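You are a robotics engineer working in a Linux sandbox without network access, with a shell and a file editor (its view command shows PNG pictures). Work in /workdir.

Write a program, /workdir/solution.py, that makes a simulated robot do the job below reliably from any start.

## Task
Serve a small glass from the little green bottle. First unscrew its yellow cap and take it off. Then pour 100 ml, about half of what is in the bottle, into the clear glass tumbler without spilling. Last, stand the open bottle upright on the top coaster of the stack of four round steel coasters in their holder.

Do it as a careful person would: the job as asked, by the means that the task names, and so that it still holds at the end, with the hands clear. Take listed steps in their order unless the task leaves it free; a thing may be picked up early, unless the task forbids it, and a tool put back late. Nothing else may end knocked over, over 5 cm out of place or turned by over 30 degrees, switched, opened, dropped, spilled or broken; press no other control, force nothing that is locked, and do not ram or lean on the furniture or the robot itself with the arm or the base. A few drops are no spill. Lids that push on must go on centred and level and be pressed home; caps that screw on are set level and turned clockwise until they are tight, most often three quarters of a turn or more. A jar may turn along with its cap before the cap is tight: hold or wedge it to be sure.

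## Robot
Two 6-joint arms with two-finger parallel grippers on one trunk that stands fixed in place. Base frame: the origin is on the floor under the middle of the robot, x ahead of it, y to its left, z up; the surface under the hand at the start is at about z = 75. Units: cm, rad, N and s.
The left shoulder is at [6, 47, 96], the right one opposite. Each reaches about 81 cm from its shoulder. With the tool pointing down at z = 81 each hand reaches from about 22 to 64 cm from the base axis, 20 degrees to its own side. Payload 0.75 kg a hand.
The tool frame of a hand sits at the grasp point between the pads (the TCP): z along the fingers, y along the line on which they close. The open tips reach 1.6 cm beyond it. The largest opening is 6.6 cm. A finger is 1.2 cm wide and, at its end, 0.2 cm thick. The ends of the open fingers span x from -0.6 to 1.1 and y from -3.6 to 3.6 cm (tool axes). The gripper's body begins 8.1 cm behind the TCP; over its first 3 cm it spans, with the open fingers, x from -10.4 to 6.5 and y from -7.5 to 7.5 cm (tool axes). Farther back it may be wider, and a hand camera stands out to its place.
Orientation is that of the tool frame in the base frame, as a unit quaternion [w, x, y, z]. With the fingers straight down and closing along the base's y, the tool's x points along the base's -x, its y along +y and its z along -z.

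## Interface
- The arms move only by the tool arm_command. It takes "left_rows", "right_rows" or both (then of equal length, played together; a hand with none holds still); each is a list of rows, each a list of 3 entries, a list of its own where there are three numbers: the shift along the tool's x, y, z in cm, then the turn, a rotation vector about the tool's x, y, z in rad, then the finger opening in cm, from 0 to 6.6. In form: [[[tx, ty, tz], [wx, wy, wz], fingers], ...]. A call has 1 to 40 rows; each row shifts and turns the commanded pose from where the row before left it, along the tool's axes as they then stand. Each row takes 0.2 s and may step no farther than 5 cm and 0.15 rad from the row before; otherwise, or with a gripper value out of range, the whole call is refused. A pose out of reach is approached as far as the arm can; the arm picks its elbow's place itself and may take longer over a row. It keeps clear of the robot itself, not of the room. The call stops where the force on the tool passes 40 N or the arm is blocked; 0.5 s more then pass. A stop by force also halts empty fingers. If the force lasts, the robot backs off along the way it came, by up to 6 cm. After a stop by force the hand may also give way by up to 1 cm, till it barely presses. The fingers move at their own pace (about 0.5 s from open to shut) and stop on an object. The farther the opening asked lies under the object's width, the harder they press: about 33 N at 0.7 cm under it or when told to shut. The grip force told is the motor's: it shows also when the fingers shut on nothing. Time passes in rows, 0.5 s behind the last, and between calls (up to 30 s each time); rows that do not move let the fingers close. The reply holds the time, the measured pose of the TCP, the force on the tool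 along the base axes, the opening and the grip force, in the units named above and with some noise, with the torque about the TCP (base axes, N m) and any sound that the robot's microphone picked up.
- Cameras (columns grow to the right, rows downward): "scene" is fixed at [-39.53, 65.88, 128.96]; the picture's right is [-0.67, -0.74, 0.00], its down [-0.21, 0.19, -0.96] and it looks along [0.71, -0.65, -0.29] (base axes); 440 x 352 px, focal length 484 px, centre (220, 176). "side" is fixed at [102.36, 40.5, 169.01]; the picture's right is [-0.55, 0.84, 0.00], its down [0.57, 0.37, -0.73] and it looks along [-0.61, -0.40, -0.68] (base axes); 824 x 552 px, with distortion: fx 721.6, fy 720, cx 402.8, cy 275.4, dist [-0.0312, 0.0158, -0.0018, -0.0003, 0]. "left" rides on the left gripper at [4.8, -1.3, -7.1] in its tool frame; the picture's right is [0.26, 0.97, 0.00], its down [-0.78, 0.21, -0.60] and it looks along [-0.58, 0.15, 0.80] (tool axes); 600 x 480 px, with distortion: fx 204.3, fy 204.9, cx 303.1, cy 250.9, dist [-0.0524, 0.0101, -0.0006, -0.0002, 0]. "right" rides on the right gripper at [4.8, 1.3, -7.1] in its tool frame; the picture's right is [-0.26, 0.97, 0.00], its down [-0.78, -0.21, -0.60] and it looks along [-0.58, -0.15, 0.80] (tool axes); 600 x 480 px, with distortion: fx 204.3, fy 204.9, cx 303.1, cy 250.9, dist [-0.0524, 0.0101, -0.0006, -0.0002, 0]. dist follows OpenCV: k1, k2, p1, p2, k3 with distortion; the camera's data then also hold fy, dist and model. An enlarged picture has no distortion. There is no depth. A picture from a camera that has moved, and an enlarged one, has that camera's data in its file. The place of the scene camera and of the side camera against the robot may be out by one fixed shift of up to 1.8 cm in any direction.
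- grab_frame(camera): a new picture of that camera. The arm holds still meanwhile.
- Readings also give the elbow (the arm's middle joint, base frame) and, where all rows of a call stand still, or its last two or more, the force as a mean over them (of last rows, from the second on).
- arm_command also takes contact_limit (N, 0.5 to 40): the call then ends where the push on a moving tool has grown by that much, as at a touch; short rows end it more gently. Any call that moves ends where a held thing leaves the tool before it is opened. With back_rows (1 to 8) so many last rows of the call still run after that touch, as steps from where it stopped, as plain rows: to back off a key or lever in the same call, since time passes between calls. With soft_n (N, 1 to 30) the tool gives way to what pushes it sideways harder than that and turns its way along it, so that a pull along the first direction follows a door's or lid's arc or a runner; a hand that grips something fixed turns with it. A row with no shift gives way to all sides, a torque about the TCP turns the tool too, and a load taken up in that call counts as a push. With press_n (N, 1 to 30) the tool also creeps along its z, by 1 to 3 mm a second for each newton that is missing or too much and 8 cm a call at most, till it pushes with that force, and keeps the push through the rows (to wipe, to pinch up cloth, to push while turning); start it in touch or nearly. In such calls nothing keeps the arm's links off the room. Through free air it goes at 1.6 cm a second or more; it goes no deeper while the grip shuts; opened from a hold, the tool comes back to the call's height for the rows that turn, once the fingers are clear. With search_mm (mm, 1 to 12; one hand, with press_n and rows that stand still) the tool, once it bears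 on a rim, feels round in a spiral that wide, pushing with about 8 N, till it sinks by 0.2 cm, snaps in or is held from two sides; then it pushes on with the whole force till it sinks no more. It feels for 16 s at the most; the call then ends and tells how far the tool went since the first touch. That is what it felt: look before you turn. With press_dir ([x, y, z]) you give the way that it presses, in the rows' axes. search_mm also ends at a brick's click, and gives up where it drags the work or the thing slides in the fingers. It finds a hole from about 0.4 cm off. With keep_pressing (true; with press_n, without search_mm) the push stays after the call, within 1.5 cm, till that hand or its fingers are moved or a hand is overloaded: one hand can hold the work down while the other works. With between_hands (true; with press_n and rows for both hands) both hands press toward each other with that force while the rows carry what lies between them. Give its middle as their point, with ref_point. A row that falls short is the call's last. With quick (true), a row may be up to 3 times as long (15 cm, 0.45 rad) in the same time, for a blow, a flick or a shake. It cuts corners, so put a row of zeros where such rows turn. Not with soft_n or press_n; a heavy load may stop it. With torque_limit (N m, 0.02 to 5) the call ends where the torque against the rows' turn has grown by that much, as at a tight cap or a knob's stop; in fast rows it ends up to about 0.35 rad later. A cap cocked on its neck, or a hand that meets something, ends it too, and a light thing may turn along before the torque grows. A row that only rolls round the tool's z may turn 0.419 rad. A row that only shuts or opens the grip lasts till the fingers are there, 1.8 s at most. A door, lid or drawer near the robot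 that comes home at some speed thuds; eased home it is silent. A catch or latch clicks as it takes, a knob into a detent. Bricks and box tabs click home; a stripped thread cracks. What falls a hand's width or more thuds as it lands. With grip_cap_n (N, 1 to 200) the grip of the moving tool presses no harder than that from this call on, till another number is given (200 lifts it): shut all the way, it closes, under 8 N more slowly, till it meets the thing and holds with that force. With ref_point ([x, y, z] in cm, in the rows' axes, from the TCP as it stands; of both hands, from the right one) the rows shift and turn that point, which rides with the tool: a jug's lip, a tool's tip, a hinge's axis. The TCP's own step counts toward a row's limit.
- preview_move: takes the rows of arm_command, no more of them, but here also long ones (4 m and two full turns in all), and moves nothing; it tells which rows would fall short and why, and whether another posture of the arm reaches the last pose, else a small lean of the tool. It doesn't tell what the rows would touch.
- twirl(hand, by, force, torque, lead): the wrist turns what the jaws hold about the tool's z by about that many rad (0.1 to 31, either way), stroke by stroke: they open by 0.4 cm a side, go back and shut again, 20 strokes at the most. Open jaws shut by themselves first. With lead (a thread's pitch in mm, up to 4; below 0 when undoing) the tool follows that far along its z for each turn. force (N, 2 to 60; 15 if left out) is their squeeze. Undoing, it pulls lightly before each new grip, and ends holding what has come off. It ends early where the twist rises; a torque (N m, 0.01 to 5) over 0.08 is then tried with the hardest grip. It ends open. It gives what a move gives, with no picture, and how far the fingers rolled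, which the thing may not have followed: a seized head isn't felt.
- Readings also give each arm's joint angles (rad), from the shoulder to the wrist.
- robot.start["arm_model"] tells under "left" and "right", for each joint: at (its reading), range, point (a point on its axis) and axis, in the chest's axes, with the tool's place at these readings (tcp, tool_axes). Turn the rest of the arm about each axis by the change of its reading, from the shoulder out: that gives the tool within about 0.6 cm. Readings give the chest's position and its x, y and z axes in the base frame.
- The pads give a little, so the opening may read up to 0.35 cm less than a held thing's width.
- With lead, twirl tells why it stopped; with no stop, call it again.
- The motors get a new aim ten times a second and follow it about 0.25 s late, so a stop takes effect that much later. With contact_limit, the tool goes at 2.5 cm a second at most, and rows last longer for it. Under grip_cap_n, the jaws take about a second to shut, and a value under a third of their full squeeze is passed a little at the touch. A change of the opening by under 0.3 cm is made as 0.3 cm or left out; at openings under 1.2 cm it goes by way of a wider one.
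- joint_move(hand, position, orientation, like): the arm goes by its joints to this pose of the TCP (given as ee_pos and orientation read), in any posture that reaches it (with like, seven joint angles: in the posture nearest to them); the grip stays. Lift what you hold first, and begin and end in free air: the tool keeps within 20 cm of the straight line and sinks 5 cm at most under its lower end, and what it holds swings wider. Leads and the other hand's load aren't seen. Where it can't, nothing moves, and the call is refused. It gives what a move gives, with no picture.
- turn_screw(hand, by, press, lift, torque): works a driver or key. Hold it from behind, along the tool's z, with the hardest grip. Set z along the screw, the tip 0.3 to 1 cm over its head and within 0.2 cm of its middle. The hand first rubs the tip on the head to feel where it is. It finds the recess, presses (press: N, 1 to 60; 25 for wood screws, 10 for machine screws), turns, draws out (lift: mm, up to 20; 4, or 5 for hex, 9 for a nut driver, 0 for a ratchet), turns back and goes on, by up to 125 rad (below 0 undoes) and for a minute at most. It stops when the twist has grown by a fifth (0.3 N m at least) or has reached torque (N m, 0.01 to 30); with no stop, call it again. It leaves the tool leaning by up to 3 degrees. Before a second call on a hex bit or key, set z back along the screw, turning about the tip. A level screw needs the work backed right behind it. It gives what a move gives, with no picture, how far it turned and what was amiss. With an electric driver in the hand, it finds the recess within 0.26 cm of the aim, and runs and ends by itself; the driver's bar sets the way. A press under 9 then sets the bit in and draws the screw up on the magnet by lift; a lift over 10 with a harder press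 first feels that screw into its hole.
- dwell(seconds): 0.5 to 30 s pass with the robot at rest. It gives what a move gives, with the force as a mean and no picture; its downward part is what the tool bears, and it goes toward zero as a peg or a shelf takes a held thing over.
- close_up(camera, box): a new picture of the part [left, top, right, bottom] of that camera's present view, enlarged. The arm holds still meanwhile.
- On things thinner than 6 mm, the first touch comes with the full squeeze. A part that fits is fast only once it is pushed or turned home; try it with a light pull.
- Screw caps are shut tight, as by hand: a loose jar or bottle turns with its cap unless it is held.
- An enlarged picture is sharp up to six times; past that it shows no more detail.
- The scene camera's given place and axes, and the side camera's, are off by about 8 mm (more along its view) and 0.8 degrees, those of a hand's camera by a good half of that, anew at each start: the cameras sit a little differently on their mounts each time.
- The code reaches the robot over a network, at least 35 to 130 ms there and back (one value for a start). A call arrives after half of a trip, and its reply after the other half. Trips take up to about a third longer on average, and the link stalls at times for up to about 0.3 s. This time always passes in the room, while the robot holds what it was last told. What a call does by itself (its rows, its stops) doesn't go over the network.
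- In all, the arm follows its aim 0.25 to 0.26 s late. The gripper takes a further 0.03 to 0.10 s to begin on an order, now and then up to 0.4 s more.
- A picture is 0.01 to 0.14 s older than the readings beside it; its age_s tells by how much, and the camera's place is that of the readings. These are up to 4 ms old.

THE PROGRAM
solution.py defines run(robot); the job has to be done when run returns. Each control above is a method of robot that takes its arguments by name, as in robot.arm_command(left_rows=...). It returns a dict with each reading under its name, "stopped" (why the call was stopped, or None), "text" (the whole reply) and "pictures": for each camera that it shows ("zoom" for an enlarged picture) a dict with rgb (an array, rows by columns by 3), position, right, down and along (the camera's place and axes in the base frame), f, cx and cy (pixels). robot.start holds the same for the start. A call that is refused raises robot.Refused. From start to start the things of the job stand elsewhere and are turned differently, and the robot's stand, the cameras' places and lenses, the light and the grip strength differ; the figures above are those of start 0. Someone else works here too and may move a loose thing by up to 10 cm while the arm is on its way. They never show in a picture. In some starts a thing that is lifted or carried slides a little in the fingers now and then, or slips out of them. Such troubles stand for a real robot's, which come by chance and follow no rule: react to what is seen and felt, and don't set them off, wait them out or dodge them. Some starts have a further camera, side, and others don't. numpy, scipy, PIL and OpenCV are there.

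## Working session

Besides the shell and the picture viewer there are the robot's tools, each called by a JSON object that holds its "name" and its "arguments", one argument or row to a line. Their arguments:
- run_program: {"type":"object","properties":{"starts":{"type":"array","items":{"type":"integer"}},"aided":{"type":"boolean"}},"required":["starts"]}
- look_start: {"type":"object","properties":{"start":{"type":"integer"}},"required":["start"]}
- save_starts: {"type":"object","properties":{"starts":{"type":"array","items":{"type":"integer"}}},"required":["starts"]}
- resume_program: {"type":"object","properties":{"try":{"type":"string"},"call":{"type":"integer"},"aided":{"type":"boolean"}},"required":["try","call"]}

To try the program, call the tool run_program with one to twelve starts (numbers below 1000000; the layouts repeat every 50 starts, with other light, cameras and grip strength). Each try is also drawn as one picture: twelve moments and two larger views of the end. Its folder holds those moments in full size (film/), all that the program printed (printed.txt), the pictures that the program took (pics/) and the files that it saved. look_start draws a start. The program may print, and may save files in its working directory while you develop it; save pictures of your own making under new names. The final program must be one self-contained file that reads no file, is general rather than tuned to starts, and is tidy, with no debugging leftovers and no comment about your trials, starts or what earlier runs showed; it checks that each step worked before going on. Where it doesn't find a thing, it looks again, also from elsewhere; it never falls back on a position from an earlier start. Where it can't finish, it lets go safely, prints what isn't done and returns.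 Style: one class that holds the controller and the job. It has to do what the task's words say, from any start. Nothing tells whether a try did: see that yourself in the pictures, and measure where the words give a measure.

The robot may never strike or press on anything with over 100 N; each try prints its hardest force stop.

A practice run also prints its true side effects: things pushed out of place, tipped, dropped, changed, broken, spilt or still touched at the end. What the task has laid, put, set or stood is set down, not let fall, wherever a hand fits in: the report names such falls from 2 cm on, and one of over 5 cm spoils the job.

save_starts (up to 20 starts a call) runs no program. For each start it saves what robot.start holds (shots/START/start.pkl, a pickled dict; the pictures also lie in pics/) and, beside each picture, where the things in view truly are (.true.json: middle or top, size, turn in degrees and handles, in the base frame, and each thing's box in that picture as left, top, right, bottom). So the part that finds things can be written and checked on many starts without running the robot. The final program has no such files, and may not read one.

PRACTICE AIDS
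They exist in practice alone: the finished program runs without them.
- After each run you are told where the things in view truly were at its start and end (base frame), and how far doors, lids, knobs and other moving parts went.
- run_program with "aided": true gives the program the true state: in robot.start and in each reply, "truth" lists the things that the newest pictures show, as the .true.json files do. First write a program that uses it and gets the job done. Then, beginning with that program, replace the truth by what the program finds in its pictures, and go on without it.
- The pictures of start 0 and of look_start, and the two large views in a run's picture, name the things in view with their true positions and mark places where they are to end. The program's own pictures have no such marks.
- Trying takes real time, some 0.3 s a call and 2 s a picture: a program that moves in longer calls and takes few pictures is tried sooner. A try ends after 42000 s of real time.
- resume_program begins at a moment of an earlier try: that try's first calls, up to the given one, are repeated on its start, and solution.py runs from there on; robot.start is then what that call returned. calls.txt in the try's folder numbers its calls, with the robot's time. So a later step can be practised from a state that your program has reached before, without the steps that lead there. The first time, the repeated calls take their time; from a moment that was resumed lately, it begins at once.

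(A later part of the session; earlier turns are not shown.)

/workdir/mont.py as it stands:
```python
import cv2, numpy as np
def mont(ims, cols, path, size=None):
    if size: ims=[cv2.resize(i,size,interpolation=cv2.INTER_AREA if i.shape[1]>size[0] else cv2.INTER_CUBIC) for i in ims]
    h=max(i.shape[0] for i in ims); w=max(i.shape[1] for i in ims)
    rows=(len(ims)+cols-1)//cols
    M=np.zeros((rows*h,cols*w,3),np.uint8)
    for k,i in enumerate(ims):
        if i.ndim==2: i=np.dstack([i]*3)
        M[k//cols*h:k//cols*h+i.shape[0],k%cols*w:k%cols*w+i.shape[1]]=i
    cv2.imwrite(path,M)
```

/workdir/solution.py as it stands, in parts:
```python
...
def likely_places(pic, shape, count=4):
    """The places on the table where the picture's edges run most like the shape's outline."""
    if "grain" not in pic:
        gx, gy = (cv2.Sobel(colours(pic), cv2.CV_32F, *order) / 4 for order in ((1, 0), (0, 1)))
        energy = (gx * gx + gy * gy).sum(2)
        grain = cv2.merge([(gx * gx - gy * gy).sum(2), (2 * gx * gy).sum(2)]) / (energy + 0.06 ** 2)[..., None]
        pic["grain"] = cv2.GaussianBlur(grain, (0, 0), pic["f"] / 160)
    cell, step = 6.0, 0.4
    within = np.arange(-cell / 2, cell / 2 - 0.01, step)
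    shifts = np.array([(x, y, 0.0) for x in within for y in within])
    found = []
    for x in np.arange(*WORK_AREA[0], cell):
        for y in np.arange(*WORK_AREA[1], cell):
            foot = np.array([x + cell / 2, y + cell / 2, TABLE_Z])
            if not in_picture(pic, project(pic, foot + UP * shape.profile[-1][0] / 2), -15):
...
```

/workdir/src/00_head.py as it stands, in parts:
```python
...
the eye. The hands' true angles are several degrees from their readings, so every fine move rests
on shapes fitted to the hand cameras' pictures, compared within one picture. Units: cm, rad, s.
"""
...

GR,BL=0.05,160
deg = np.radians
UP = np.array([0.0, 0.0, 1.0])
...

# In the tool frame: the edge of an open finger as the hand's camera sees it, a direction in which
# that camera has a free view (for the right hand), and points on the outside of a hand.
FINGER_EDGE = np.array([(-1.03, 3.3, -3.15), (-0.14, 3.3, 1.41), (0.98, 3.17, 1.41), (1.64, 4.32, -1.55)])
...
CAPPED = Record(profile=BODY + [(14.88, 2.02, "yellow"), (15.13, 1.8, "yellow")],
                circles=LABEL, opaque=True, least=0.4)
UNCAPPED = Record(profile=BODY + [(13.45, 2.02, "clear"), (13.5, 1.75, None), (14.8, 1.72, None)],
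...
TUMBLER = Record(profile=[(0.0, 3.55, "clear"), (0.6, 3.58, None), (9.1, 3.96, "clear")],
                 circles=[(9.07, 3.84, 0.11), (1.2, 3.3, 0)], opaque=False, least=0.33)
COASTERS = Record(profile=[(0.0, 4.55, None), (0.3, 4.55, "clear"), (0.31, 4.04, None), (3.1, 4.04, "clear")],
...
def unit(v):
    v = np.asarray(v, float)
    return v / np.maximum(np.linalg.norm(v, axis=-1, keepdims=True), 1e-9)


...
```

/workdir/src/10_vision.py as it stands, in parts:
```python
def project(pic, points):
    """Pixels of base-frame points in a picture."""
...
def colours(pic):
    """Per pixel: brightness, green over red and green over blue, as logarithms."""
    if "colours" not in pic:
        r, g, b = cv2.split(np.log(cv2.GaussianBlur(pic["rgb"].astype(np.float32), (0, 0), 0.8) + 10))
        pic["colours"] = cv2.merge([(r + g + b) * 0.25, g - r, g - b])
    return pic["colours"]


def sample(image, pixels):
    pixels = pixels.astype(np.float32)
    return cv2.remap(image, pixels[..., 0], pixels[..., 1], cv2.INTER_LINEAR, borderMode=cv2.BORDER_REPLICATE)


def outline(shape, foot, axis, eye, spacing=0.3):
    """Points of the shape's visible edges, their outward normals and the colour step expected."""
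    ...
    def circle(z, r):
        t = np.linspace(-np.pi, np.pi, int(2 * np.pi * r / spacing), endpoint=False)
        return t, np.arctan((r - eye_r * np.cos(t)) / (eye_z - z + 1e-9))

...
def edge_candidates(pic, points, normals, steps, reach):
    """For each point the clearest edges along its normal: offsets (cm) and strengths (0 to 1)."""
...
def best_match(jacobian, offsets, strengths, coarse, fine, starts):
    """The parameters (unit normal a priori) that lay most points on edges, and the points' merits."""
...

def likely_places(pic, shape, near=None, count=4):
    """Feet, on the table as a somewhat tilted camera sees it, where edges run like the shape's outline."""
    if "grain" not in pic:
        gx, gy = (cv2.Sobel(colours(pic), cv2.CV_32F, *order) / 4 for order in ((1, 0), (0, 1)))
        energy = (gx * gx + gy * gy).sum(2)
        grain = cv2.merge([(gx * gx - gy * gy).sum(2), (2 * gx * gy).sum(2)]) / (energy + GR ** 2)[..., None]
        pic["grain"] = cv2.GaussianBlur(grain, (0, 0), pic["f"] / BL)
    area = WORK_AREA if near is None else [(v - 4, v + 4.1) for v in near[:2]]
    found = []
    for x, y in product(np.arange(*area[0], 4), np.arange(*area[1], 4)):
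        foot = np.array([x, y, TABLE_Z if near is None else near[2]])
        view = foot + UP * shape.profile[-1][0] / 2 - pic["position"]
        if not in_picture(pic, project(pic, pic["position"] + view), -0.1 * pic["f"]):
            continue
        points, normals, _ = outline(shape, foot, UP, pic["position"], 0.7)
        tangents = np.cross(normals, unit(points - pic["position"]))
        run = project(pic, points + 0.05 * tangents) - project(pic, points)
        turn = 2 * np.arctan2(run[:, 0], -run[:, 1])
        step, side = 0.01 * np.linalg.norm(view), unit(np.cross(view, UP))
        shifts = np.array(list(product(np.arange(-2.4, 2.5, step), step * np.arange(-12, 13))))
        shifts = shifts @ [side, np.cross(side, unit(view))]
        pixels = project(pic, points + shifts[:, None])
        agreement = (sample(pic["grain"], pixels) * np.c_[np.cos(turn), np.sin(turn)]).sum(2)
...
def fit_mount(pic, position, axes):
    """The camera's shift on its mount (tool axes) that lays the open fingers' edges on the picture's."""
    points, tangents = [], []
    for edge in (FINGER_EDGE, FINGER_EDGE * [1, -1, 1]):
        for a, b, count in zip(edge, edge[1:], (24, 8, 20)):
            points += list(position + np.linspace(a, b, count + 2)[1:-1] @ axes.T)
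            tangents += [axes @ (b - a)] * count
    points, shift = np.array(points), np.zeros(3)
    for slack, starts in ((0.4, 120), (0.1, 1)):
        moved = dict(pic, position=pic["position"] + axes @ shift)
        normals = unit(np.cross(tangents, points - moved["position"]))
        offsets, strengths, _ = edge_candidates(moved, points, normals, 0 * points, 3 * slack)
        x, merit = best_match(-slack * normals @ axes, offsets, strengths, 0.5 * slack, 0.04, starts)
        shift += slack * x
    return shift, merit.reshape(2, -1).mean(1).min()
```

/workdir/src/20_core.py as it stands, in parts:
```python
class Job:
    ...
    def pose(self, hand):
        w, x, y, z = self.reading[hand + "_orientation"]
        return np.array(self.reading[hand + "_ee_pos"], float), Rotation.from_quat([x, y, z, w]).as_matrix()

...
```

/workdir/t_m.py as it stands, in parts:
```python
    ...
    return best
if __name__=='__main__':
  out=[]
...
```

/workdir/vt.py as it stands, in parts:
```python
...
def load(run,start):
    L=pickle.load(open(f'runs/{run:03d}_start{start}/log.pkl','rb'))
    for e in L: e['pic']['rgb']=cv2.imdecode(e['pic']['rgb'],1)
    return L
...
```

```bash
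cd /workdir; cat runs/010_start{0,2,9,23}/printed.txt | grep -v arrive | grep -v settled | cut -c1-120 | head -50; python3 - <<'E'
import re
s=open('src/00_head.py').read()
s=s.replace("GR,BL=0.05,160\n","")
s=s.replace("opaque=True, least=0.4)","opaque=True)").replace("opaque=False, least=0.33)","opaque=False)")
open('src/00_head.py','w').write(s)
s=open('src/10_vision.py').read()
s=s.replace("GR ** 2","0.05 ** 2").replace('pic["f"] / BL','pic["f"] / 160')
s=s.replace("def likely_places(pic, shape, near=None, count=4):","def likely_places(pic, shape, near=None, axis=UP, count=3):")
s=s.replace("view = foot + UP * shape.profile[-1][0] / 2","view = foot + axis * shape.profile[-1][0] / 2").replace('outline(shape, foot, UP, pic["position"], 0.7)','outline(shape, foot, axis, pic["position"], 0.7)')
s=s.replace('''    for slack, starts in ((0.4, 120), (0.1, 1)):
        moved = dict(pic, position=pic["position"] + axes @ shift)
        normals = unit(np.cross(tangents, points - moved["position"]))
        offsets, strengths, _ = edge_candidates(moved, points, normals, 0 * points, 3 * slack)
        x, merit = best_match(-slack * normals @ axes, offsets, strengths, 0.5 * slack, 0.04, starts)
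        shift += slack * x
''','''    spread = np.eye(3) + np.outer(axes.T @ pic["along"], axes.T @ pic["along"])
    for slack, starts in ((0.35, 160), (0.1, 1)):
        moved = dict(pic, position=pic["position"] + axes @ shift)
        normals = unit(np.cross(tangents, points - moved["position"]))
        offsets, strengths, _ = edge_candidates(moved, points, normals, 0 * points, 3.5 * slack)
        x, merit = best_match(-slack * normals @ axes @ spread, offsets, strengths, 0.5 * slack, 0.04, starts)
        shift += slack * spread @ x
''')
open('src/10_vision.py','w').write(s)
E
cat > t_mm.py <<'E'
from vt import *
for st in starts(10):
    L=load(10,st); o=[]
    for j in (0,2,1,11):
        if j<len(L):
            e=L[j]; sh,m=fit_mount(e['pic'],*e['pose'][e['hand']]); o.append(f"{e['hand'][0]} {sh} {m:.2f}")
    print(st,' | '.join(o))
E
python3 t_mm.py
```

```text
[0.0 w1 p1] left [-0.09 -0.21 -0.03] 0.67
[0.0 w2 p2] right [-0.55 -0.32  0.44] 0.29
[3.2 w5 p2] left [-0.05 -0.06 -0.23] [ 0.14  0.06 -0.11]
[3.2 w6 p3] left [-0.14 -0.22 -0.01] 0.79
[8.8 w17 p11] right [ 0.07  0.1  -0.06] [-0.02 -0.04 -0.07]
[8.8 w18 p12] right [-0.84 -0.14  1.06] 0.8
[12.9 w26 p20] [ 50.7  -27.19  92.01] [ 0.18  0.46  1.8   1.35  0.64 -2.23]
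[23.1 w40 p22] [42.16 -2.23 95.43] [ 1.06  0.65  1.28 -0.78  0.76  0.73]
[0.0 w1 p1] left [ 0.13 -0.59 -0.02] 0.67
[0.0 w2 p2] right [0.29 0.03 0.18] 0.63
[3.0 w6 p2] left [ 0.18  0.   -0.3 ] [ 0.19 -0.09 -0.08]
[3.0 w7 p3] left [ 0.16 -0.62 -0.09] 0.7
[8.9 w19 p11] right [-0.16  0.07 -0.07] [0.29 0.34 0.14]
[8.9 w20 p12] right [0.22 0.12 0.25] 0.73
[12.9 w32 p20] [ 65.24 -11.05  92.  ] [ 0.42  1.05  0.77  0.79  0.67 -1.4 ]
[22.0 w44 p22] [42.2  2.8 95.4] [ 1.11  0.8   1.02 -0.73  0.87  0.67]
[0.0 w1 p1] left [-0.56 -0.25  0.03] 0.66
[0.0 w2 p2] right [ 0.01  0.62 -0.55] 0.6
[3.4 w6 p2] left [ 0.22 -0.01 -0.27] [ 0.29 -0.14 -0.09]
[3.4 w7 p3] left [-0.5  -0.23 -0.01] 0.7
[9.2 w18 p11] right [ 0.05  0.01 -0.18] [-0.24 -0.15  0.04]
[9.2 w19 p12] right [-0.29  0.33  0.17] 0.54
[13.6 w28 p20] [ 63.62 -19.03  92.02] [ 0.29  0.88  1.08  0.99  0.67 -1.71]
[22.5 w40 p22] [42.24 -2.18 95.44] [ 1.06  0.65  1.28 -0.78  0.76  0.72]
[0.0 w1 p1] left [-0.71  0.39  0.51] 0.78
[0.0 w2 p2] right [-0.21  0.38  0.09] 0.63
[3.2 w5 p2] left [ 0.04  0.   -0.15] [ 0.34 -0.02  0.05]
[3.2 w6 p3] left [-0.68  0.36  0.41] 0.73
[9.4 w17 p11] right [-0.11  0.09 -0.16] [ 0.19  0.31 -0.05]
[9.4 w18 p12] right [-0.35  0.32  0.31] 0.59
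[14.3 w28 p20] [ 56.73 -28.31  92.07] [ 0.13  0.62  1.54  1.21  0.71 -2.1 ]
[25.3 w42 p22] [42.25 -2.19 95.4 ] [ 1.06  0.66  1.28 -0.78  0.76  0.72]
0 l [-0.  0.  0.] 0.66 | l [-0. -0.  0.] 0.79 | r [-0.2   0.13  0.5 ] 0.64 | r [ 0.01  0.   -0.05] 0.81
2 l [ 0.01 -0.01 -0.02] 0.67 | l [ 0.   -0.   -0.01] 0.71 | r [ 0.01  0.   -0.03] 0.63 | r [ 0.    0.   -0.01] 0.74
4 l [ 0.   -0.01 -0.02] 0.64 | l [ 0.   -0.   -0.01] 0.64 | r [ 0.03  0.02 -0.07] 0.59 | r [ 0.   -0.    0.01] 0.49
9 l [ 0. -0.  0.] 0.66 | l [ 0. -0. -0.] 0.69 | r [ 0.01  0.01 -0.05] 0.63 | r [ 0.13  0.18 -0.41] 0.55
12 l [ 0.01 -0.   -0.02] 0.76 | r [ 0.01  0.   -0.04] 0.63
16 l [-0.24  0.29  0.75] 0.59 | l [-0.26  0.31  0.81] 0.64 | r [-0.   -0.01  0.02] 0.74 | r [ 0.  0. -0.] 0.73
23 l [ 0.01 -0.01 -0.03] 0.78 | l [ 0.   -0.   -0.01] 0.74 | r [-0.  0.  0.] 0.63 | r [-0.01 -0.01  0.03] 0.59
25 l [-0.    0.    0.01] 0.55 | l [-0.22  0.25  0.61] 0.43 | r [ 0.  0. -0.] 0.75 | r [-0.   -0.    0.01] 0.78
```

```bash
cd /workdir; grep -h "left \[.*\] 0\.\|right \[.*\] 0\." runs/010_start{16,25,4}/printed.txt; cat > t_mm.py <<'E'
from vt import *
ims=[]
for st,j in ((16,2),(25,2),(9,11),(4,11)):
    e=load(10,st)[j]; p=e['pic']; pos,ax=e['pose'][e['hand']]; sh,m=fit_mount(p,pos,ax)
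    im=cv2.resize((255*(p['rgb'][:,:,::-1]/255)**0.5).astype(np.uint8),None,fx=3,fy=3,interpolation=cv2.INTER_CUBIC); allp=[]
    for s,col in ((0*sh,(0,0,255)),(sh,(255,255,0))):
        for edge in (FINGER_EDGE,FINGER_EDGE*[1,-1,1]):
            P=np.vstack([np.linspace(a,b,12) for a,b in zip(edge,edge[1:])])
            px=(project(dict(p,position=p['position']+ax@s),pos+P@ax.T)+0.5)*3-0.5; allp.append(px)
            for u,v in px: cv2.circle(im,(int(u),int(v)),1,col,-1)
    a=np.vstack(allp); c=((a.min(0)+a.max(0))/2).astype(int)
    ims.append(im[c[1]-200:c[1]+200,c[0]-480:c[0]+480][::-1,::-1])
mont(ims,2,'v/h.png')
E
python3 t_mm.py
```

```text
[0.0 w1 p1] left [-0.47  0.37  0.17] 0.53
[0.0 w2 p2] right [-0.34 -0.08 -0.03] 0.73
[3.1 w6 p3] left [-0.45  0.4   0.18] 0.45
[9.2 w17 p12] right [-0.37 -0.03  0.12] 0.73
[0.0 w1 p1] left [ 0.28 -0.2   0.34] 0.55
[0.0 w2 p2] right [-0.07 -0.07  0.97] 0.75
[3.9 w8 p3] left [ 0.39 -0.32  0.12] 0.59
[9.3 w21 p12] right [-0.19 -0.01  1.06] 0.77
[0.0 w1 p1] left [ 0.21 -0.19 -0.24] 0.63
[0.0 w2 p2] right [0.79 0.03 0.04] 0.56
[3.2 w7 p3] left [ 0.2  -0.17 -0.23] 0.64
[9.2 w20 p12] right [ 0.75 -0.01  0.25] 0.51
```

View /workdir/v/h.png

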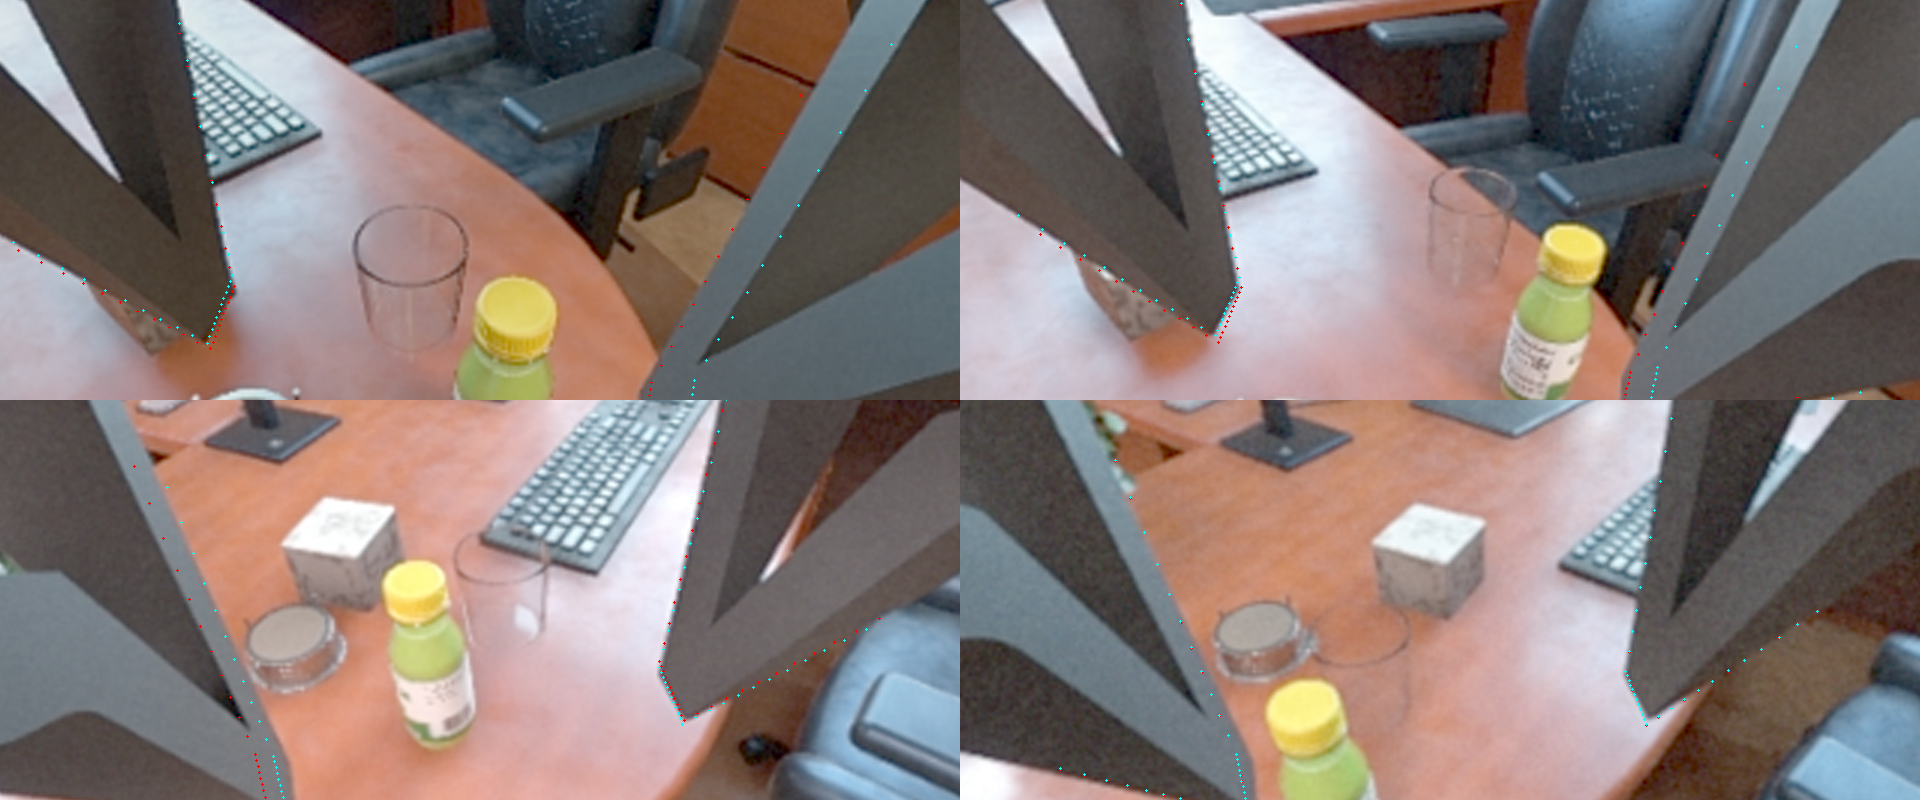

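```bash
cd /workdir; cat > t_mm.py <<'E'
from vt import *
ims=[]
for st,j in ((0,11),(23,2)):
    e=load(10,st)[j]; p=e['pic']; pos,ax=e['pose'][e['hand']]
    # rectify onto pad planes y=+-3.3: columns x -3..3, rows z -5..2 at 70 px/cm
    for sgn in (1,-1):
        X,Z=np.meshgrid(np.arange(-3,3,1/70),np.arange(-6,2,1/70))
        P=np.stack([X,0*X+3.3*sgn,Z],-1)
        im=sample((255*(p['rgb'][:,:,::-1]/255)**0.5).astype(np.uint8),project(p,pos+P@ax.T))
        for x in range(-3,4):
            for z in range(-6,3): cv2.circle(im,(int((x+3)*70),int((z+6)*70)),2,(0,255,255),-1)
        for x,y,z in FINGER_EDGE[:3]: cv2.circle(im,(int((x+3)*70),int((z+6)*70)),3,(0,0,255),-1)
        ims.append(im)
mont(ims,4,'v/h.png')
E
python3 t_mm.py
```

```text
(no output)
```

View /workdir/v/h.png

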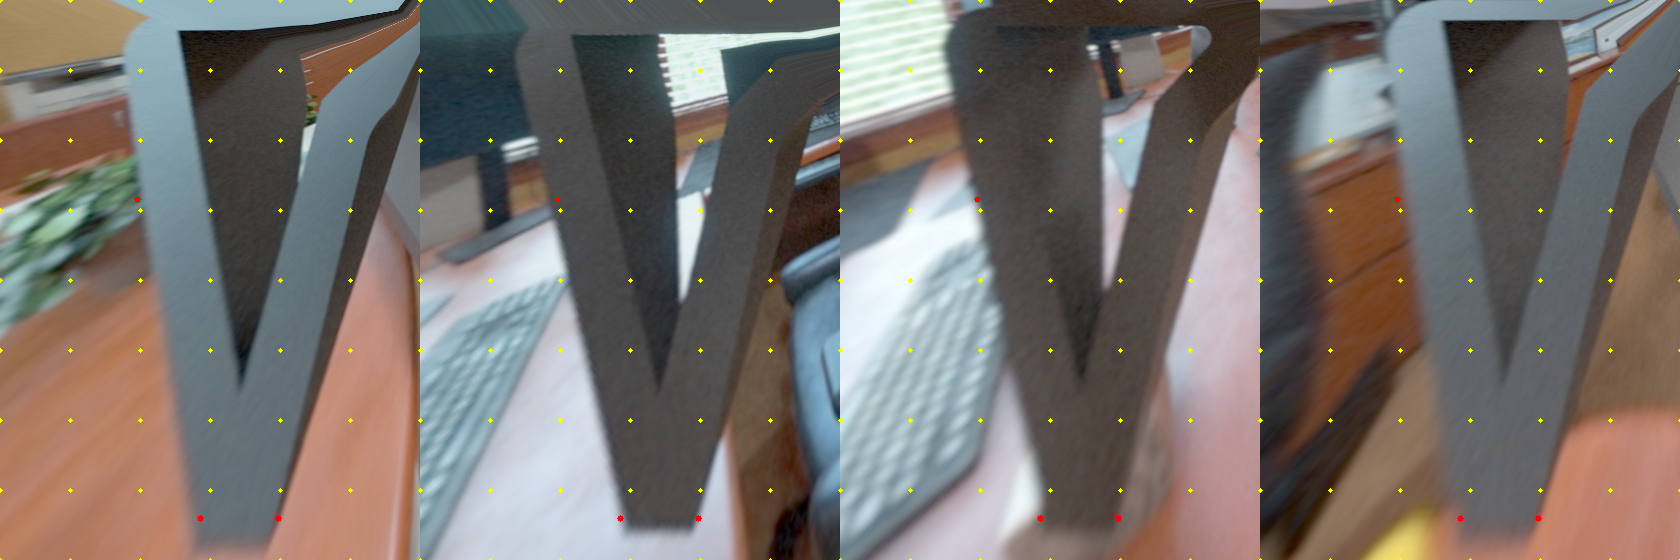

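```bash
cd /workdir; cat > t_f2.py <<'E'
from vt import *
from scipy.optimize import least_squares
data=[]
for st in range(30):
    S=pickle.load(open(f'shots/{st}/start.pkl','rb'))
    for h in ('left','right'):
        w,x,y,z=S[h+'_orientation']; data.append((st,h,{k:np.asarray(v) for k,v in S['pictures'][h].items()},np.array(S[h+'_ee_pos']),Rotation.from_quat([x,y,z,w]).as_matrix()))
V=np.array([(-1.03,3.3,-3.15),(-0.14,3.3,1.41),(0.98,3.17,1.41),(1.64,4.32,-1.55),(-0.28,3.3,-4.0),(0.43,3.3,-0.4),(1.42,3.3,-4.0)])
SEG=[(0,1,20),(1,2,8),(2,3,16),(4,5,16),(5,6,16)]
def model(V):
    P,T=[],[]
    for E in (V,V*[1,-1,1]):
        for a,b,n in SEG: P+=list(np.linspace(E[a],E[b],n+2)[1:-1]); T+=[E[b]-E[a]]*n
    return np.array(P),np.array(T)
def fm(pic,position,axes,V):
    P,T=model(V); points=position+P@axes.T; tangents=T@axes.T; shift=np.zeros(3)
    spread=np.eye(3)+np.outer(axes.T@pic["along"],axes.T@pic["along"])
    for slack,starts in ((0.35,200),(0.1,1),(0.03,1)):
        moved=dict(pic,position=pic["position"]+axes@shift); moved['colours']=colours(pic)
        normals=unit(np.cross(tangents,points-moved["position"]))
        offsets,strengths,_=edge_candidates(moved,points,normals,0*points,max(0.3,3.5*slack))
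        x,merit=best_match(-slack*normals@axes@spread,offsets,strengths,max(0.04,0.5*slack),0.04,starts); shift+=slack*spread@x
    k=(strengths*np.exp(-0.5*(offsets/0.08)**2)).argmax(1); i=np.arange(len(k))
    off=offsets[i,k]; w=strengths[i,k]*(abs(off)<0.15)
    return shift,merit,(points+off[:,None]*normals-position)@axes,normals@axes,w
if __name__=='__main__':
  for it in range(4):
    R=[fm(p,pos,ax,V) for _,_,p,pos,ax in data]
    good=[i for i,r in enumerate(R) if r[1].reshape(2,-1).mean(1).min()>0.4]
    sh=np.array([R[i][0] for i in good]); sg=np.array([1 if data[i][1]=='left' else -1 for i in good])
    print(len(good),'merit',np.mean([R[i][1].mean() for i in good]).round(3),'mean',(sh*np.c_[sg*0+1,sg,sg*0+1]).mean(0),'sd',sh.std(0))
    def res(x):
        W=x[:21].reshape(7,3); P,_=model(W); s=x[21:].reshape(-1,3); out=[]
        for i,d in zip(good,s): out.append(((P-d-R[i][2])*R[i][3]).sum(1)*np.sqrt(R[i][4])/0.04)
        return np.r_[np.concatenate(out),(sh+s).ravel()/0.1,(W-V).ravel()/0.1]
    x=least_squares(res,np.r_[V.ravel(),np.zeros(3*len(good))],loss='soft_l1',max_nfev=12).x; V=x[:21].reshape(7,3); print(V.round(2).tolist())
  print(np.array([np.r_[d[0],r[0],r[1].reshape(2,-1).mean(1)] for d,r in zip(data,R)]).reshape(30,-1))
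E
time python3 t_f2.py
```

```text
58 merit 0.63 mean [-0.04  0.06  0.18] sd [0.34 0.29 0.33]
[[-1.21, 3.44, -3.13], [0.23, 3.05, 0.92], [1.15, 3.06, 0.99], [1.7, 4.12, -1.57], [-0.48, 3.46, -3.98], [0.57, 3.21, -0.72], [1.25, 3.49, -4.02]]
60 merit 0.762 mean [-0.    0.06  0.06] sd [0.34 0.29 0.34]
[[-1.18, 3.41, -3.15], [0.27, 3.02, 0.84], [1.17, 3.04, 0.89], [1.71, 4.07, -1.59], [-0.49, 3.46, -3.98], [0.61, 3.17, -0.8], [1.24, 3.5, -4.03]]
60 merit 0.765 mean [-0.01  0.07  0.06] sd [0.34 0.29 0.33]
[[-1.14, 3.39, -3.16], [0.3, 3.0, 0.78], [1.2, 3.02, 0.84], [1.72, 4.03, -1.6], [-0.45, 3.44, -3.99], [0.63, 3.15, -0.85], [1.25, 3.48, -4.03]]
60 merit 0.766 mean [-0.01  0.08  0.05] sd [0.34 0.29 0.33]
[[-1.1, 3.37, -3.18], [0.33, 2.98, 0.73], [1.22, 3.0, 0.79], [1.73, 4.0, -1.61], [-0.42, 3.41, -4.01], [0.66, 3.13, -0.89], [1.26, 3.46, -4.03]]
[[ 0.   -0.09 -0.13 -0.07  0.73  0.9   0.   -0.71 -0.24  0.86  0.79  0.76]
 [ 1.    0.21 -0.44 -0.23  0.65  0.89  1.   -0.08  0.01  0.31  0.77  0.82]
 [ 2.    0.12 -0.51 -0.08  0.75  0.85  2.    0.27 -0.03  0.13  0.8   0.79]
 [ 3.    0.11  0.41 -0.25  0.76  0.83  3.    0.08 -0.15  0.34  0.72  0.74]
 [ 4.    0.19 -0.11 -0.27  0.66  0.88  4.    0.75 -0.04 -0.01  0.68  0.71]
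 [ 5.   -0.05 -0.16 -0.23  0.74  0.86  5.    0.05 -0.21 -0.04  0.78  0.82]
 [ 6.    0.16 -0.12 -0.67  0.74  0.87  6.    0.07 -0.05 -0.1   0.68  0.77]
 [ 7.   -0.56  0.68  0.04  0.75  0.89  7.   -0.29  0.18 -0.07  0.8   0.75]
 [ 8.   -0.32 -0.19 -0.34  0.68  0.9   8.    0.15  0.24  0.21  0.65  0.69]
 [ 9.   -0.55 -0.16 -0.01  0.73  0.84  9.   -0.02  0.52 -0.49  0.6   0.78]
 [10.    0.22  0.12  0.43  0.75  0.88 10.    0.05 -0.69 -0.35  0.79  0.8 ]
 [11.   -0.27  0.21  0.72  0.75  0.87 11.    0.27 -0.16 -0.2   0.68  0.65]
 [12.    0.48  0.01  0.07  0.8   0.84 12.    0.61 -0.27 -0.05  0.72  0.78]
 [13.    0.44  0.05 -0.05  0.75  0.92 13.    0.1  -0.01  0.07  0.74  0.72]
 [14.   -0.03 -0.4   0.18  0.69  0.9  14.   -0.28  0.06 -0.26  0.73  0.74]
 [15.    0.15 -0.24 -0.27  0.75  0.88 15.   -0.03 -0.18  0.06  0.75  0.72]
 [16.   -0.44  0.43  0.09  0.66  0.7  16.   -0.35 -0.14  0.    0.84  0.8 ]
 [17.    0.29  0.03 -0.27  0.72  0.86 17.   -0.04 -0.32 -0.17  0.79  0.76]
 [18.   -0.42 -0.06  0.19  0.79  0.86 18.    0.27 -0.01 -0.16  0.73  0.81]
 [19.    0.45  0.28 -0.39  0.71  0.86 19.    0.05 -0.22 -0.06  0.78  0.76]
 [20.   -0.41  0.12  0.67  0.71  0.81 20.    0.43  0.15  0.02  0.63  0.62]
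 [21.   -0.16  0.66  0.07  0.66  0.83 21.   -0.4  -0.21  0.72  0.82  0.69]
 [22.   -0.18  0.14  0.07  0.73  0.77 22.    0.11 -0.2   0.27  0.78  0.75]
 [23.   -0.68  0.43  0.39  0.74  0.8  23.   -0.26  0.28  0.12  0.71  0.67]
 [24.   -0.41  0.05 -0.01  0.74  0.89 24.    1.01  0.15 -0.02  0.64  0.65]
 [25.    0.31 -0.18  0.12  0.7   0.82 25.   -0.08 -0.12  0.9   0.8   0.8 ]
 [26.   -0.22  0.52  0.31  0.77  0.82 26.   -0.05  0.37 -0.35  0.78  0.78]
 [27.   -0.18  0.26  0.15  0.72  0.85 27.    0.07 -0.19  0.33  0.78  0.77]
 [28.   -0.36  0.43  0.44  0.72  0.74 28.   -0.16 -0.55  0.77  0.69  0.79]
 [29.   -0.27  0.12 -0.16  0.71  0.89 29.    0.02 -0.31 -0.23  0.77  0.75]]
real	0m22.418s
user	0m25.827s
sys	0m1.030s
```

```bash
cd /workdir; sed -i 's/return np.r_\[np.concatenate(out),(sh+s).ravel()\/0.1,(W-V).ravel()\/0.1\]/return np.r_[np.concatenate(out),(sh+s).ravel()\/0.3,(W-V).ravel()\/0.1,(W[[0,1,2,4,5,6],1]-3.3)\/0.0002,(W[1:3,2]-1.6)\/0.0002]/; s/^V=np.array.*/V=np.array([(-1.03,3.3,-3.15),(-0.16,3.3,1.6),(0.92,3.3,1.6),(1.64,4.32,-1.55),(-0.28,3.3,-4.0),(0.43,3.3,-0.4),(1.42,3.3,-4.0)])/; s/  print(np.array(\[np.r_\[d\[0\].*/  print(np.sort([r[1].reshape(2,-1).mean(1).min() for r in R])[:10]); pickle.dump(V,open("v\/V.pkl","wb"))/' t_f2.py; time python3 t_f2.py
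```

```text
55 merit 0.619 mean [-0.08  0.08  0.26] sd [0.31 0.29 0.34]
[[-1.02, 3.3, -3.15], [-0.1, 3.3, 1.6], [0.91, 3.3, 1.6], [1.75, 4.09, -1.56], [-0.28, 3.3, -4.0], [0.46, 3.3, -0.41], [1.42, 3.3, -4.0]]
56 merit 0.63 mean [-0.05  0.07  0.24] sd [0.31 0.28 0.34]
[[-1.01, 3.3, -3.15], [-0.09, 3.3, 1.6], [0.92, 3.3, 1.6], [1.77, 4.06, -1.56], [-0.27, 3.3, -4.0], [0.47, 3.3, -0.41], [1.43, 3.3, -4.0]]
56 merit 0.63 mean [-0.03  0.07  0.24] sd [0.31 0.28 0.34]
[[-1.0, 3.3, -3.15], [-0.08, 3.3, 1.6], [0.93, 3.3, 1.6], [1.78, 4.06, -1.56], [-0.27, 3.3, -4.0], [0.48, 3.3, -0.41], [1.43, 3.3, -4.0]]
56 merit 0.63 mean [-0.03  0.07  0.24] sd [0.31 0.28 0.33]
[[-0.99, 3.3, -3.15], [-0.08, 3.3, 1.6], [0.93, 3.3, 1.6], [1.79, 4.06, -1.56], [-0.26, 3.3, -4.0], [0.48, 3.3, -0.41], [1.44, 3.3, -4.0]]
[0.31 0.35 0.36 0.39 0.41 0.44 0.44 0.45 0.46 0.47]
real	0m20.851s
user	0m24.342s
sys	0m0.722s
```

```bash
cd /workdir; cat > t_f2.py <<'E'
from vt import *
from scipy.optimize import least_squares
data=[]
for st in range(30):
    S=pickle.load(open(f'shots/{st}/start.pkl','rb'))
    for h in ('left','right'):
        w,x,y,z=S[h+'_orientation']; data.append((st,h,{k:np.asarray(v) for k,v in S['pictures'][h].items()},np.array(S[h+'_ee_pos']),Rotation.from_quat([x,y,z,w]).as_matrix()))
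F=np.array([(-1.1,3.37,-3.18),(0.33,2.98,0.73),(1.22,3.0,0.79),(1.73,4.0,-1.61),(-0.42,3.41,-4.01),(0.66,3.13,-0.89),(1.26,3.46,-4.03)])
Z=np.array([-3.1,1.6,1.6,-1.6,-4,-0.4,-4]); cam=np.array([4.8,1.3,-7.1])
V=np.vstack([cam+(E-cam)*((Z-cam[2])/(E[:,2]-cam[2]))[:,None] for E in (F,F*[1,-1,1])]); V0=V.copy()
SEG=[(0,1,20),(1,2,8),(2,3,16),(4,5,16),(5,6,16)]
def model(V,h):
    P,T=[],[]
    for E in (V[:7],V[7:]):
        for a,b,n in SEG: P+=list(np.linspace(E[a],E[b],n+2)[1:-1]); T+=[E[b]-E[a]]*n
    m=[1,1 if h=='right' else -1,1]
    return np.array(P)*m,np.array(T)*m
def fm(pic,position,axes,V,h):
    P,T=model(V,h); points=position+P@axes.T; tangents=T@axes.T; shift=np.zeros(3)
    spread=np.eye(3)+np.outer(axes.T@pic["along"],axes.T@pic["along"])
    for slack,starts in ((0.35,200),(0.1,1),(0.03,1)):
        moved=dict(pic,position=pic["position"]+axes@shift); moved['colours']=colours(pic)
        normals=unit(np.cross(tangents,points-moved["position"]))
        offsets,strengths,_=edge_candidates(moved,points,normals,0*points,max(0.3,3.5*slack))
        x,merit=best_match(-slack*normals@axes@spread,offsets,strengths,max(0.04,0.5*slack),0.04,starts); shift+=slack*spread@x
    k=(strengths*np.exp(-0.5*(offsets/0.08)**2)).argmax(1); i=np.arange(len(k))
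    off=offsets[i,k]; w=strengths[i,k]*(abs(off)<0.15)
    return shift,merit,(points+off[:,None]*normals-position)@axes,normals@axes,w
if __name__=='__main__':
  for it in range(5):
    R=[fm(p,pos,ax,V,h) for _,h,p,pos,ax in data]
    good=[i for i,r in enumerate(R) if r[1].reshape(2,-1).mean(1).min()>0.4]
    sh=np.array([R[i][0] for i in good]); sg=np.array([-1 if data[i][1]=='left' else 1 for i in good])
    print(len(good),'merit',np.mean([R[i][1].mean() for i in good]).round(3),'mean',(sh*np.c_[sg*0+1,sg,sg*0+1]).mean(0),'sd',sh.std(0))
    def res(x):
        W=np.c_[x[:28].reshape(14,2),V[:,2]]; s=x[28:].reshape(-1,3); out=[]; P={h:model(W,h)[0] for h in ('left','right')}
        for i,d in zip(good,s): out.append(((P[data[i][1]]-d-R[i][2])*R[i][3]).sum(1)*np.sqrt(R[i][4])/0.04)
        return np.r_[np.concatenate(out),(sh+s).ravel()/0.3,(W-V0).ravel()/0.05]
    x=least_squares(res,np.r_[V[:,:2].ravel(),np.zeros(3*len(good))],loss='soft_l1',max_nfev=12).x; V=np.c_[x[:28].reshape(14,2),V[:,2]]
  print(V.round(2).tolist())
  print(np.sort([r[1].reshape(2,-1).mean(1).min() for r in R])[:10])
  for st in starts(10):
    L=load(10,st); o=[]
    for j in (0,2,1,11):
        if j<len(L):
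            e=L[j]; pos,ax=e['pose'][e['hand']]; p=dict(e['pic'],position=pos+ax@(cam*[1,1 if e['hand']=='right' else -1,1])); r=fm(p,pos,ax,V,e['hand']); o.append(f"{e['hand'][0]} {r[0]} {r[1].reshape(2,-1).mean(1).min():.2f}")
    print(st,' | '.join(o))
E
time python3 t_f2.py
```

```text
60 merit 0.751 mean [-0.02 -0.09  0.06] sd [0.35 0.31 0.35]
60 merit 0.757 mean [ 0.01 -0.08  0.11] sd [0.35 0.31 0.36]
60 merit 0.757 mean [ 0.01 -0.08  0.12] sd [0.36 0.31 0.36]
60 merit 0.757 mean [ 0.01 -0.08  0.12] sd [0.36 0.31 0.36]
60 merit 0.757 mean [ 0.01 -0.08  0.12] sd [0.36 0.31 0.36]
[[-1.4, 3.48, -3.1], [-0.12, 3.17, 1.6], [0.91, 3.17, 1.6], [1.72, 4.15, -1.6], [-0.79, 3.57, -4.0], [0.41, 3.26, -0.4], [1.2, 3.55, -4.0], [-1.26, -3.5, -3.1], [-0.1, -3.41, 1.6], [0.9, -3.41, 1.6], [1.66, -4.47, -1.6], [-0.68, -3.63, -4.0], [0.39, -3.45, -0.4], [1.24, -3.57, -4.0]]
[0.56 0.61 0.62 0.63 0.63 0.63 0.64 0.65 0.65 0.65]
0 l [-0.09 -0.16  0.05] 0.73 | l [-0.07 -0.15  0.05] 0.83 | r [-0.81 -0.3   1.03] 0.72 | r [-0.81 -0.3   1.11] 0.81
2 l [ 0.18 -0.54 -0.02] 0.75 | l [ 0.18 -0.55 -0.01] 0.73 | r [ 0.23 -0.04  0.25] 0.79 | r [ 0.22 -0.04  0.29] 0.82
4 l [ 0.21 -0.08 -0.16] 0.65 | l [ 0.21 -0.09 -0.18] 0.73 | r [0.84 0.02 0.1 ] 0.63 | r [ 0.82 -0.    0.14] 0.69
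9 l [-0.51 -0.18  0.09] 0.72 | l [-0.49 -0.16  0.07] 0.74 | r [-0.02  0.45 -0.42] 0.57 | r [-0.06  0.44 -0.36] 0.76
12 l [0.56 0.02 0.2 ] 0.77 | r [ 0.64 -0.34  0.06] 0.69
16 l [-0.45  0.46  0.25] 0.68 | l [-0.46  0.46  0.24] 0.66 | r [-0.37 -0.13  0.09] 0.80 | r [-0.39 -0.12  0.16] 0.81
23 l [-0.69  0.45  0.53] 0.72 | l [-0.64  0.44  0.52] 0.63 | r [-0.22  0.21  0.24] 0.66 | r [-0.24  0.18  0.33] 0.68
25 l [ 0.38 -0.16  0.28] 0.65 | l [ 0.41 -0.16  0.25] 0.66 | r [-0.13 -0.2   1.08] 0.79 | r [-0.13 -0.19  1.14] 0.84
real	0m31.677s
user	0m35.308s
sys	0m0.980s
```

```bash
cd /workdir; python3 - <<'E'
s=open('src/00_head.py').read()
a=s.index("# In the tool frame: the edge"); b=s.index("GAZE =")
s=s[:a]+'''# In the tool frame: the outline of an open finger and of its cut-out as the hand's camera sees
# them, a direction in which the right camera has a free view, and points on the outside of a hand.
FINGER_EDGES = [[(-1.33, 3.49, -3.1), (-0.11, 3.29, 1.6), (0.9, 3.29, 1.6), (1.69, 4.31, -1.6)],
                [(-0.73, 3.6, -4.0), (0.4, 3.35, -0.4), (1.22, 3.56, -4.0)]]
'''+s[b:]
open('src/00_head.py','w').write(s)
s=open('src/10_vision.py').read()
a=s.index("    for edge in (FINGER_EDGE,"); b=s.index("    points, shift = np.array(points)")
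s=s[:a]+'''    for side, edge in product((1, -1), FINGER_EDGES):
        corners = position + np.multiply(edge, [1, side, 1]) @ axes.T
        for a, b in zip(corners, corners[1:]):
            stretch = np.linspace(a, b, int(3 * np.linalg.norm(b - a)) + 7)[1:-1]
            points += list(stretch)
            tangents += [b - a] * len(stretch)
'''+s[b:]
s=s.replace("((0.35, 160), (0.1, 1))","((0.35, 200), (0.1, 1))")
open('src/10_vision.py','w').write(s)
E
cat > t_mm.py <<'E'
from vt import *
R=[]
for st in range(30):
    S=pickle.load(open(f'shots/{st}/start.pkl','rb'))
    for h in ('left','right'):
        w,x,y,z=S[h+'_orientation']; sh,m=fit_mount({k:np.asarray(v) for k,v in S['pictures'][h].items()},np.array(S[h+'_ee_pos']),Rotation.from_quat([x,y,z,w]).as_matrix()); R.append(np.r_[sh*[1,1 if h=='right' else -1,1],m])
R=np.array(R); print(R.mean(0),R.std(0),np.sort(R[:,3])[:6])
cam=np.array([4.8,1.3,-7.1])
for st in starts(10):
    L=load(10,st); o=[]
    for j in (0,2,1,11):
        if j<len(L):
            e=L[j]; pos,ax=e['pose'][e['hand']]; p=dict(e['pic'],position=pos+ax@(cam*[1,1 if e['hand']=='right' else -1,1])); r=fit_mount(p,pos,ax); o.append(f"{e['hand'][0]} {r[0]} {r[1]:.2f}")
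    print(st,' | '.join(o))
E
python3 t_mm.py
```

```text
[ 0.   -0.    0.13  0.65] [0.35 0.3  0.36 0.08] [0.33 0.4  0.45 0.5  0.53 0.54]
0 l [-0.1  -0.24  0.08] 0.66 | l [-0.08 -0.23  0.08] 0.79 | r [-0.81 -0.21  1.05] 0.69 | r [-0.82 -0.21  1.13] 0.76
2 l [ 0.18 -0.62  0.02] 0.72 | l [ 0.17 -0.63  0.03] 0.70 | r [0.23 0.04 0.27] 0.70 | r [0.21 0.04 0.31] 0.74
4 l [ 0.2  -0.16 -0.11] 0.64 | l [ 0.2  -0.17 -0.14] 0.66 | r [0.84 0.1  0.13] 0.46 | r [0.8  0.06 0.24] 0.62
9 l [-0.53 -0.26  0.13] 0.64 | l [-0.5  -0.24  0.08] 0.69 | r [-0.04  0.51 -0.35] 0.43 | r [-0.07  0.5  -0.3 ] 0.67
12 l [ 0.56 -0.06  0.22] 0.75 | r [ 0.64 -0.26  0.07] 0.71
16 l [-0.46  0.39  0.31] 0.57 | l [-0.47  0.39  0.31] 0.57 | r [-0.38 -0.05  0.11] 0.75 | r [-0.4  -0.04  0.18] 0.74
23 l [-0.69  0.36  0.55] 0.69 | l [-0.65  0.35  0.53] 0.65 | r [-0.24  0.28  0.31] 0.51 | r [-0.25  0.25  0.38] 0.60
25 l [ 0.37 -0.23  0.34] 0.58 | l [ 0.4  -0.21  0.28] 0.58 | r [-0.13 -0.12  1.11] 0.71 | r [-0.14 -0.11  1.16] 0.80
```

```bash
cd /workdir; python3 - <<'E'
s=open('src/00_head.py').read()
a=s.index("# In the tool frame: the outline"); b=s.index("GAZE =")
s=s[:a]+'''# In the tool frame: the outlines of the open fingers and of their cut-outs as the right camera sees
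# them, a direction in which it has a free view, and points on the outside of a hand.
FINGER_EDGES = [[(-1.4, 3.57, -3.1), (-0.12, 3.26, 1.6), (0.91, 3.26, 1.6), (1.72, 4.24, -1.6)],
                [(-0.79, 3.66, -4.0), (0.41, 3.35, -0.4), (1.2, 3.64, -4.0)],
                [(-1.26, -3.41, -3.1), (-0.1, -3.32, 1.6), (0.9, -3.32, 1.6), (1.66, -4.38, -1.6)],
                [(-0.68, -3.54, -4.0), (0.39, -3.36, -0.4), (1.24, -3.48, -4.0)]]
'''+s[b:]
open('src/00_head.py','w').write(s)
s=open('src/10_vision.py').read()
s=s.replace('''    points, tangents = [], []
    for side, edge in product((1, -1), FINGER_EDGES):
''','''    points, tangents = [], []
    side = np.sign((pic["position"] - position) @ axes[:, 1])
    for edge in FINGER_EDGES:
''')
s=s.replace("return shift, merit.reshape(2, -1).mean(1).min()","return shift, merit.mean()")
open('src/10_vision.py','w').write(s)
E
python3 t_mm.py | head -4; cat runs/008_start1/printed.txt | head -60; grep -n "def \|twirl" exp.py base.py | head -30
```

```text
[0.01 0.01 0.11 0.75] [0.35 0.3  0.36 0.07] [0.33 0.63 0.65 0.66 0.66 0.66]
0 l [-0.09 -0.25  0.05] 0.81 | l [-0.07 -0.24  0.05] 0.84 | r [-0.81 -0.21  1.04] 0.74 | r [-0.81 -0.21  1.12] 0.83
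2 l [ 0.19 -0.63 -0.01] 0.81 | l [ 0.18 -0.64 -0.01] 0.75 | r [0.23 0.05 0.25] 0.80 | r [0.22 0.05 0.29] 0.86
4 l [ 0.21 -0.17 -0.16] 0.75 | l [ 0.22 -0.18 -0.18] 0.76 | r [0.85 0.11 0.1 ] 0.67 | r [0.82 0.09 0.15] 0.73
['stopped', 'text', 't', 'left_ee_pos', 'left_orientation', 'left_force', 'left_moment', 'left_gripper_width', 'left_grip_force', 'left_joint angles', 'left_elbow', 'right_ee_pos', 'right_orientation', 'right_force', 'right_moment', 'right_gripper_width', 'right_grip_force', 'right_joint angles', 'right_elbow', "right joints allow a turn about the tool's z of", 'chest position', 'chest axes', 'truth', 'pictures', 'arm_model']
back t 52.6 [32.93, -0.92, 89.85] 2.592 6.59 [2.4, 3.6, 1.9] [-0.11, 0.18, -0.01] L [33.13, -1.14, 82.81] lid [33.2, -0.8, 89.6] 33.0 1 b [33.2, -0.9, 82.6] 33.0 1 []
shut t 54.7 [32.96, -0.95, 89.83] 2.604 3.88 [-0.7, -1.9, 0.1] [0.11, -0.02, -0.02] L [33.02, -1.19, 82.79] lid [33.0, -0.8, 89.6] 33.0 2 b [33.1, -1.0, 82.6] 33.0 2 []
turn t 56.7 [33.18, -1.03, 89.86] 1.306 3.88 [-1.6, -5.4, -3.0] [0.14, -0.44, -0.08] L [32.7, -1.37, 82.71] lid [32.7, -1.3, 89.6] 107.0 2 b [32.7, -1.1, 82.5] 35.0 2 []
turn t 58.7 [33.07, -0.99, 89.9] 0.016 3.86 [-7.0, -12.4, -4.5] [0.47, -0.39, -0.11] L [32.46, -1.49, 82.71] lid [32.8, -1.9, 89.7] -179.0 5 b [32.6, -1.3, 82.6] 34.0 5 []
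turn t 60.7 [33.05, -0.87, 89.97] -1.283 3.86 [3.1, 4.9, 0.6] [0.25, -0.56, -0.13] L [32.74, -1.37, 82.73] lid [33.5, -1.7, 89.8] -104.0 7 b [32.9, -1.2, 82.6] 35.0 7 []
turn t 62.7 [32.86, -0.97, 90.01] -2.592 3.86 [1.4, 2.0, 3.6] [-0.12, 0.08, -0.06] L [33.02, -1.17, 82.68] lid [33.4, -1.2, 89.9] -28.0 4 b [33.1, -0.9, 82.5] 35.0 3 []
pull t 63.9 [32.76, -1.1, 91.14] -2.599 3.86 [-7.1, -12.0, -6.6] [0.24, -0.19, -0.02] L [32.99, -1.18, 82.69] lid [33.3, -1.3, 91.0] -28.0 5 b [33.1, -0.9, 82.5] 35.0 3 []
Traceback (most recent call last):
  File "solution.py", line 119, in run
    c.call('grab_frame',camera='left'); zoom(c,'side',p,8)
                                        ~~~~^^^^^^^^^^^^^^
  File "solution.py", line 93, in zoom
    p=c.call('grab_frame',camera=cam)['pictures'][cam] if cam in('left','right') else c.robot.start['pictures'][cam]
                                                                                      ~~~~~~~~~~~~~~~~~~~~~~~~~^^^^^
KeyError: 'side'
exp.py:1:def run(robot):
exp.py:20:        def pose(phi):
base.py:5:def rot(v): return Rot.from_rotvec(np.asarray(v,float)).as_matrix()
base.py:6:def rotvec(R): return Rot.from_matrix(R).as_rotvec()
base.py:7:def unit(v): return np.asarray(v,float)/np.linalg.norm(v)
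base.py:8:def frame(yaw,pitch,roll=0.0):
base.py:14:    def __init__(s,m,chest):
base.py:18:    def fk(s,q,jac=False):
base.py:28:    def ik(s,p,R,q):
base.py:38:    def __init__(s,robot):
base.py:44:    def note(s,r,name):
base.py:51:    def call(s,name,**k): return s.note(getattr(s.robot,name)(**k),name)
base.py:52:    def pose(s,h):
base.py:55:    def q(s,h): return np.array(s.r[h+'_joint angles'])[J]
base.py:56:    def path(s,h,poses,grip=None,**k):
base.py:67:    def line(s,h,p,R=None,v=2.5,w=0.12,**k):
base.py:71:    def radial(s,h,p,pitch,roll=0,dyaw=0):
base.py:74:    def jpath(s,h,p,R,q1=None):
base.py:81:    def show(s,h,tag=''):
base.py:84:    def save(s): pickle.dump(s.log,open('log.pkl','wb'))
base.py:86:def project(p,X):
base.py:92:def zoom(c,cam,X,rad):
base.py:97:def settle(c,h,p,R,n=3,tol=0.1):
```

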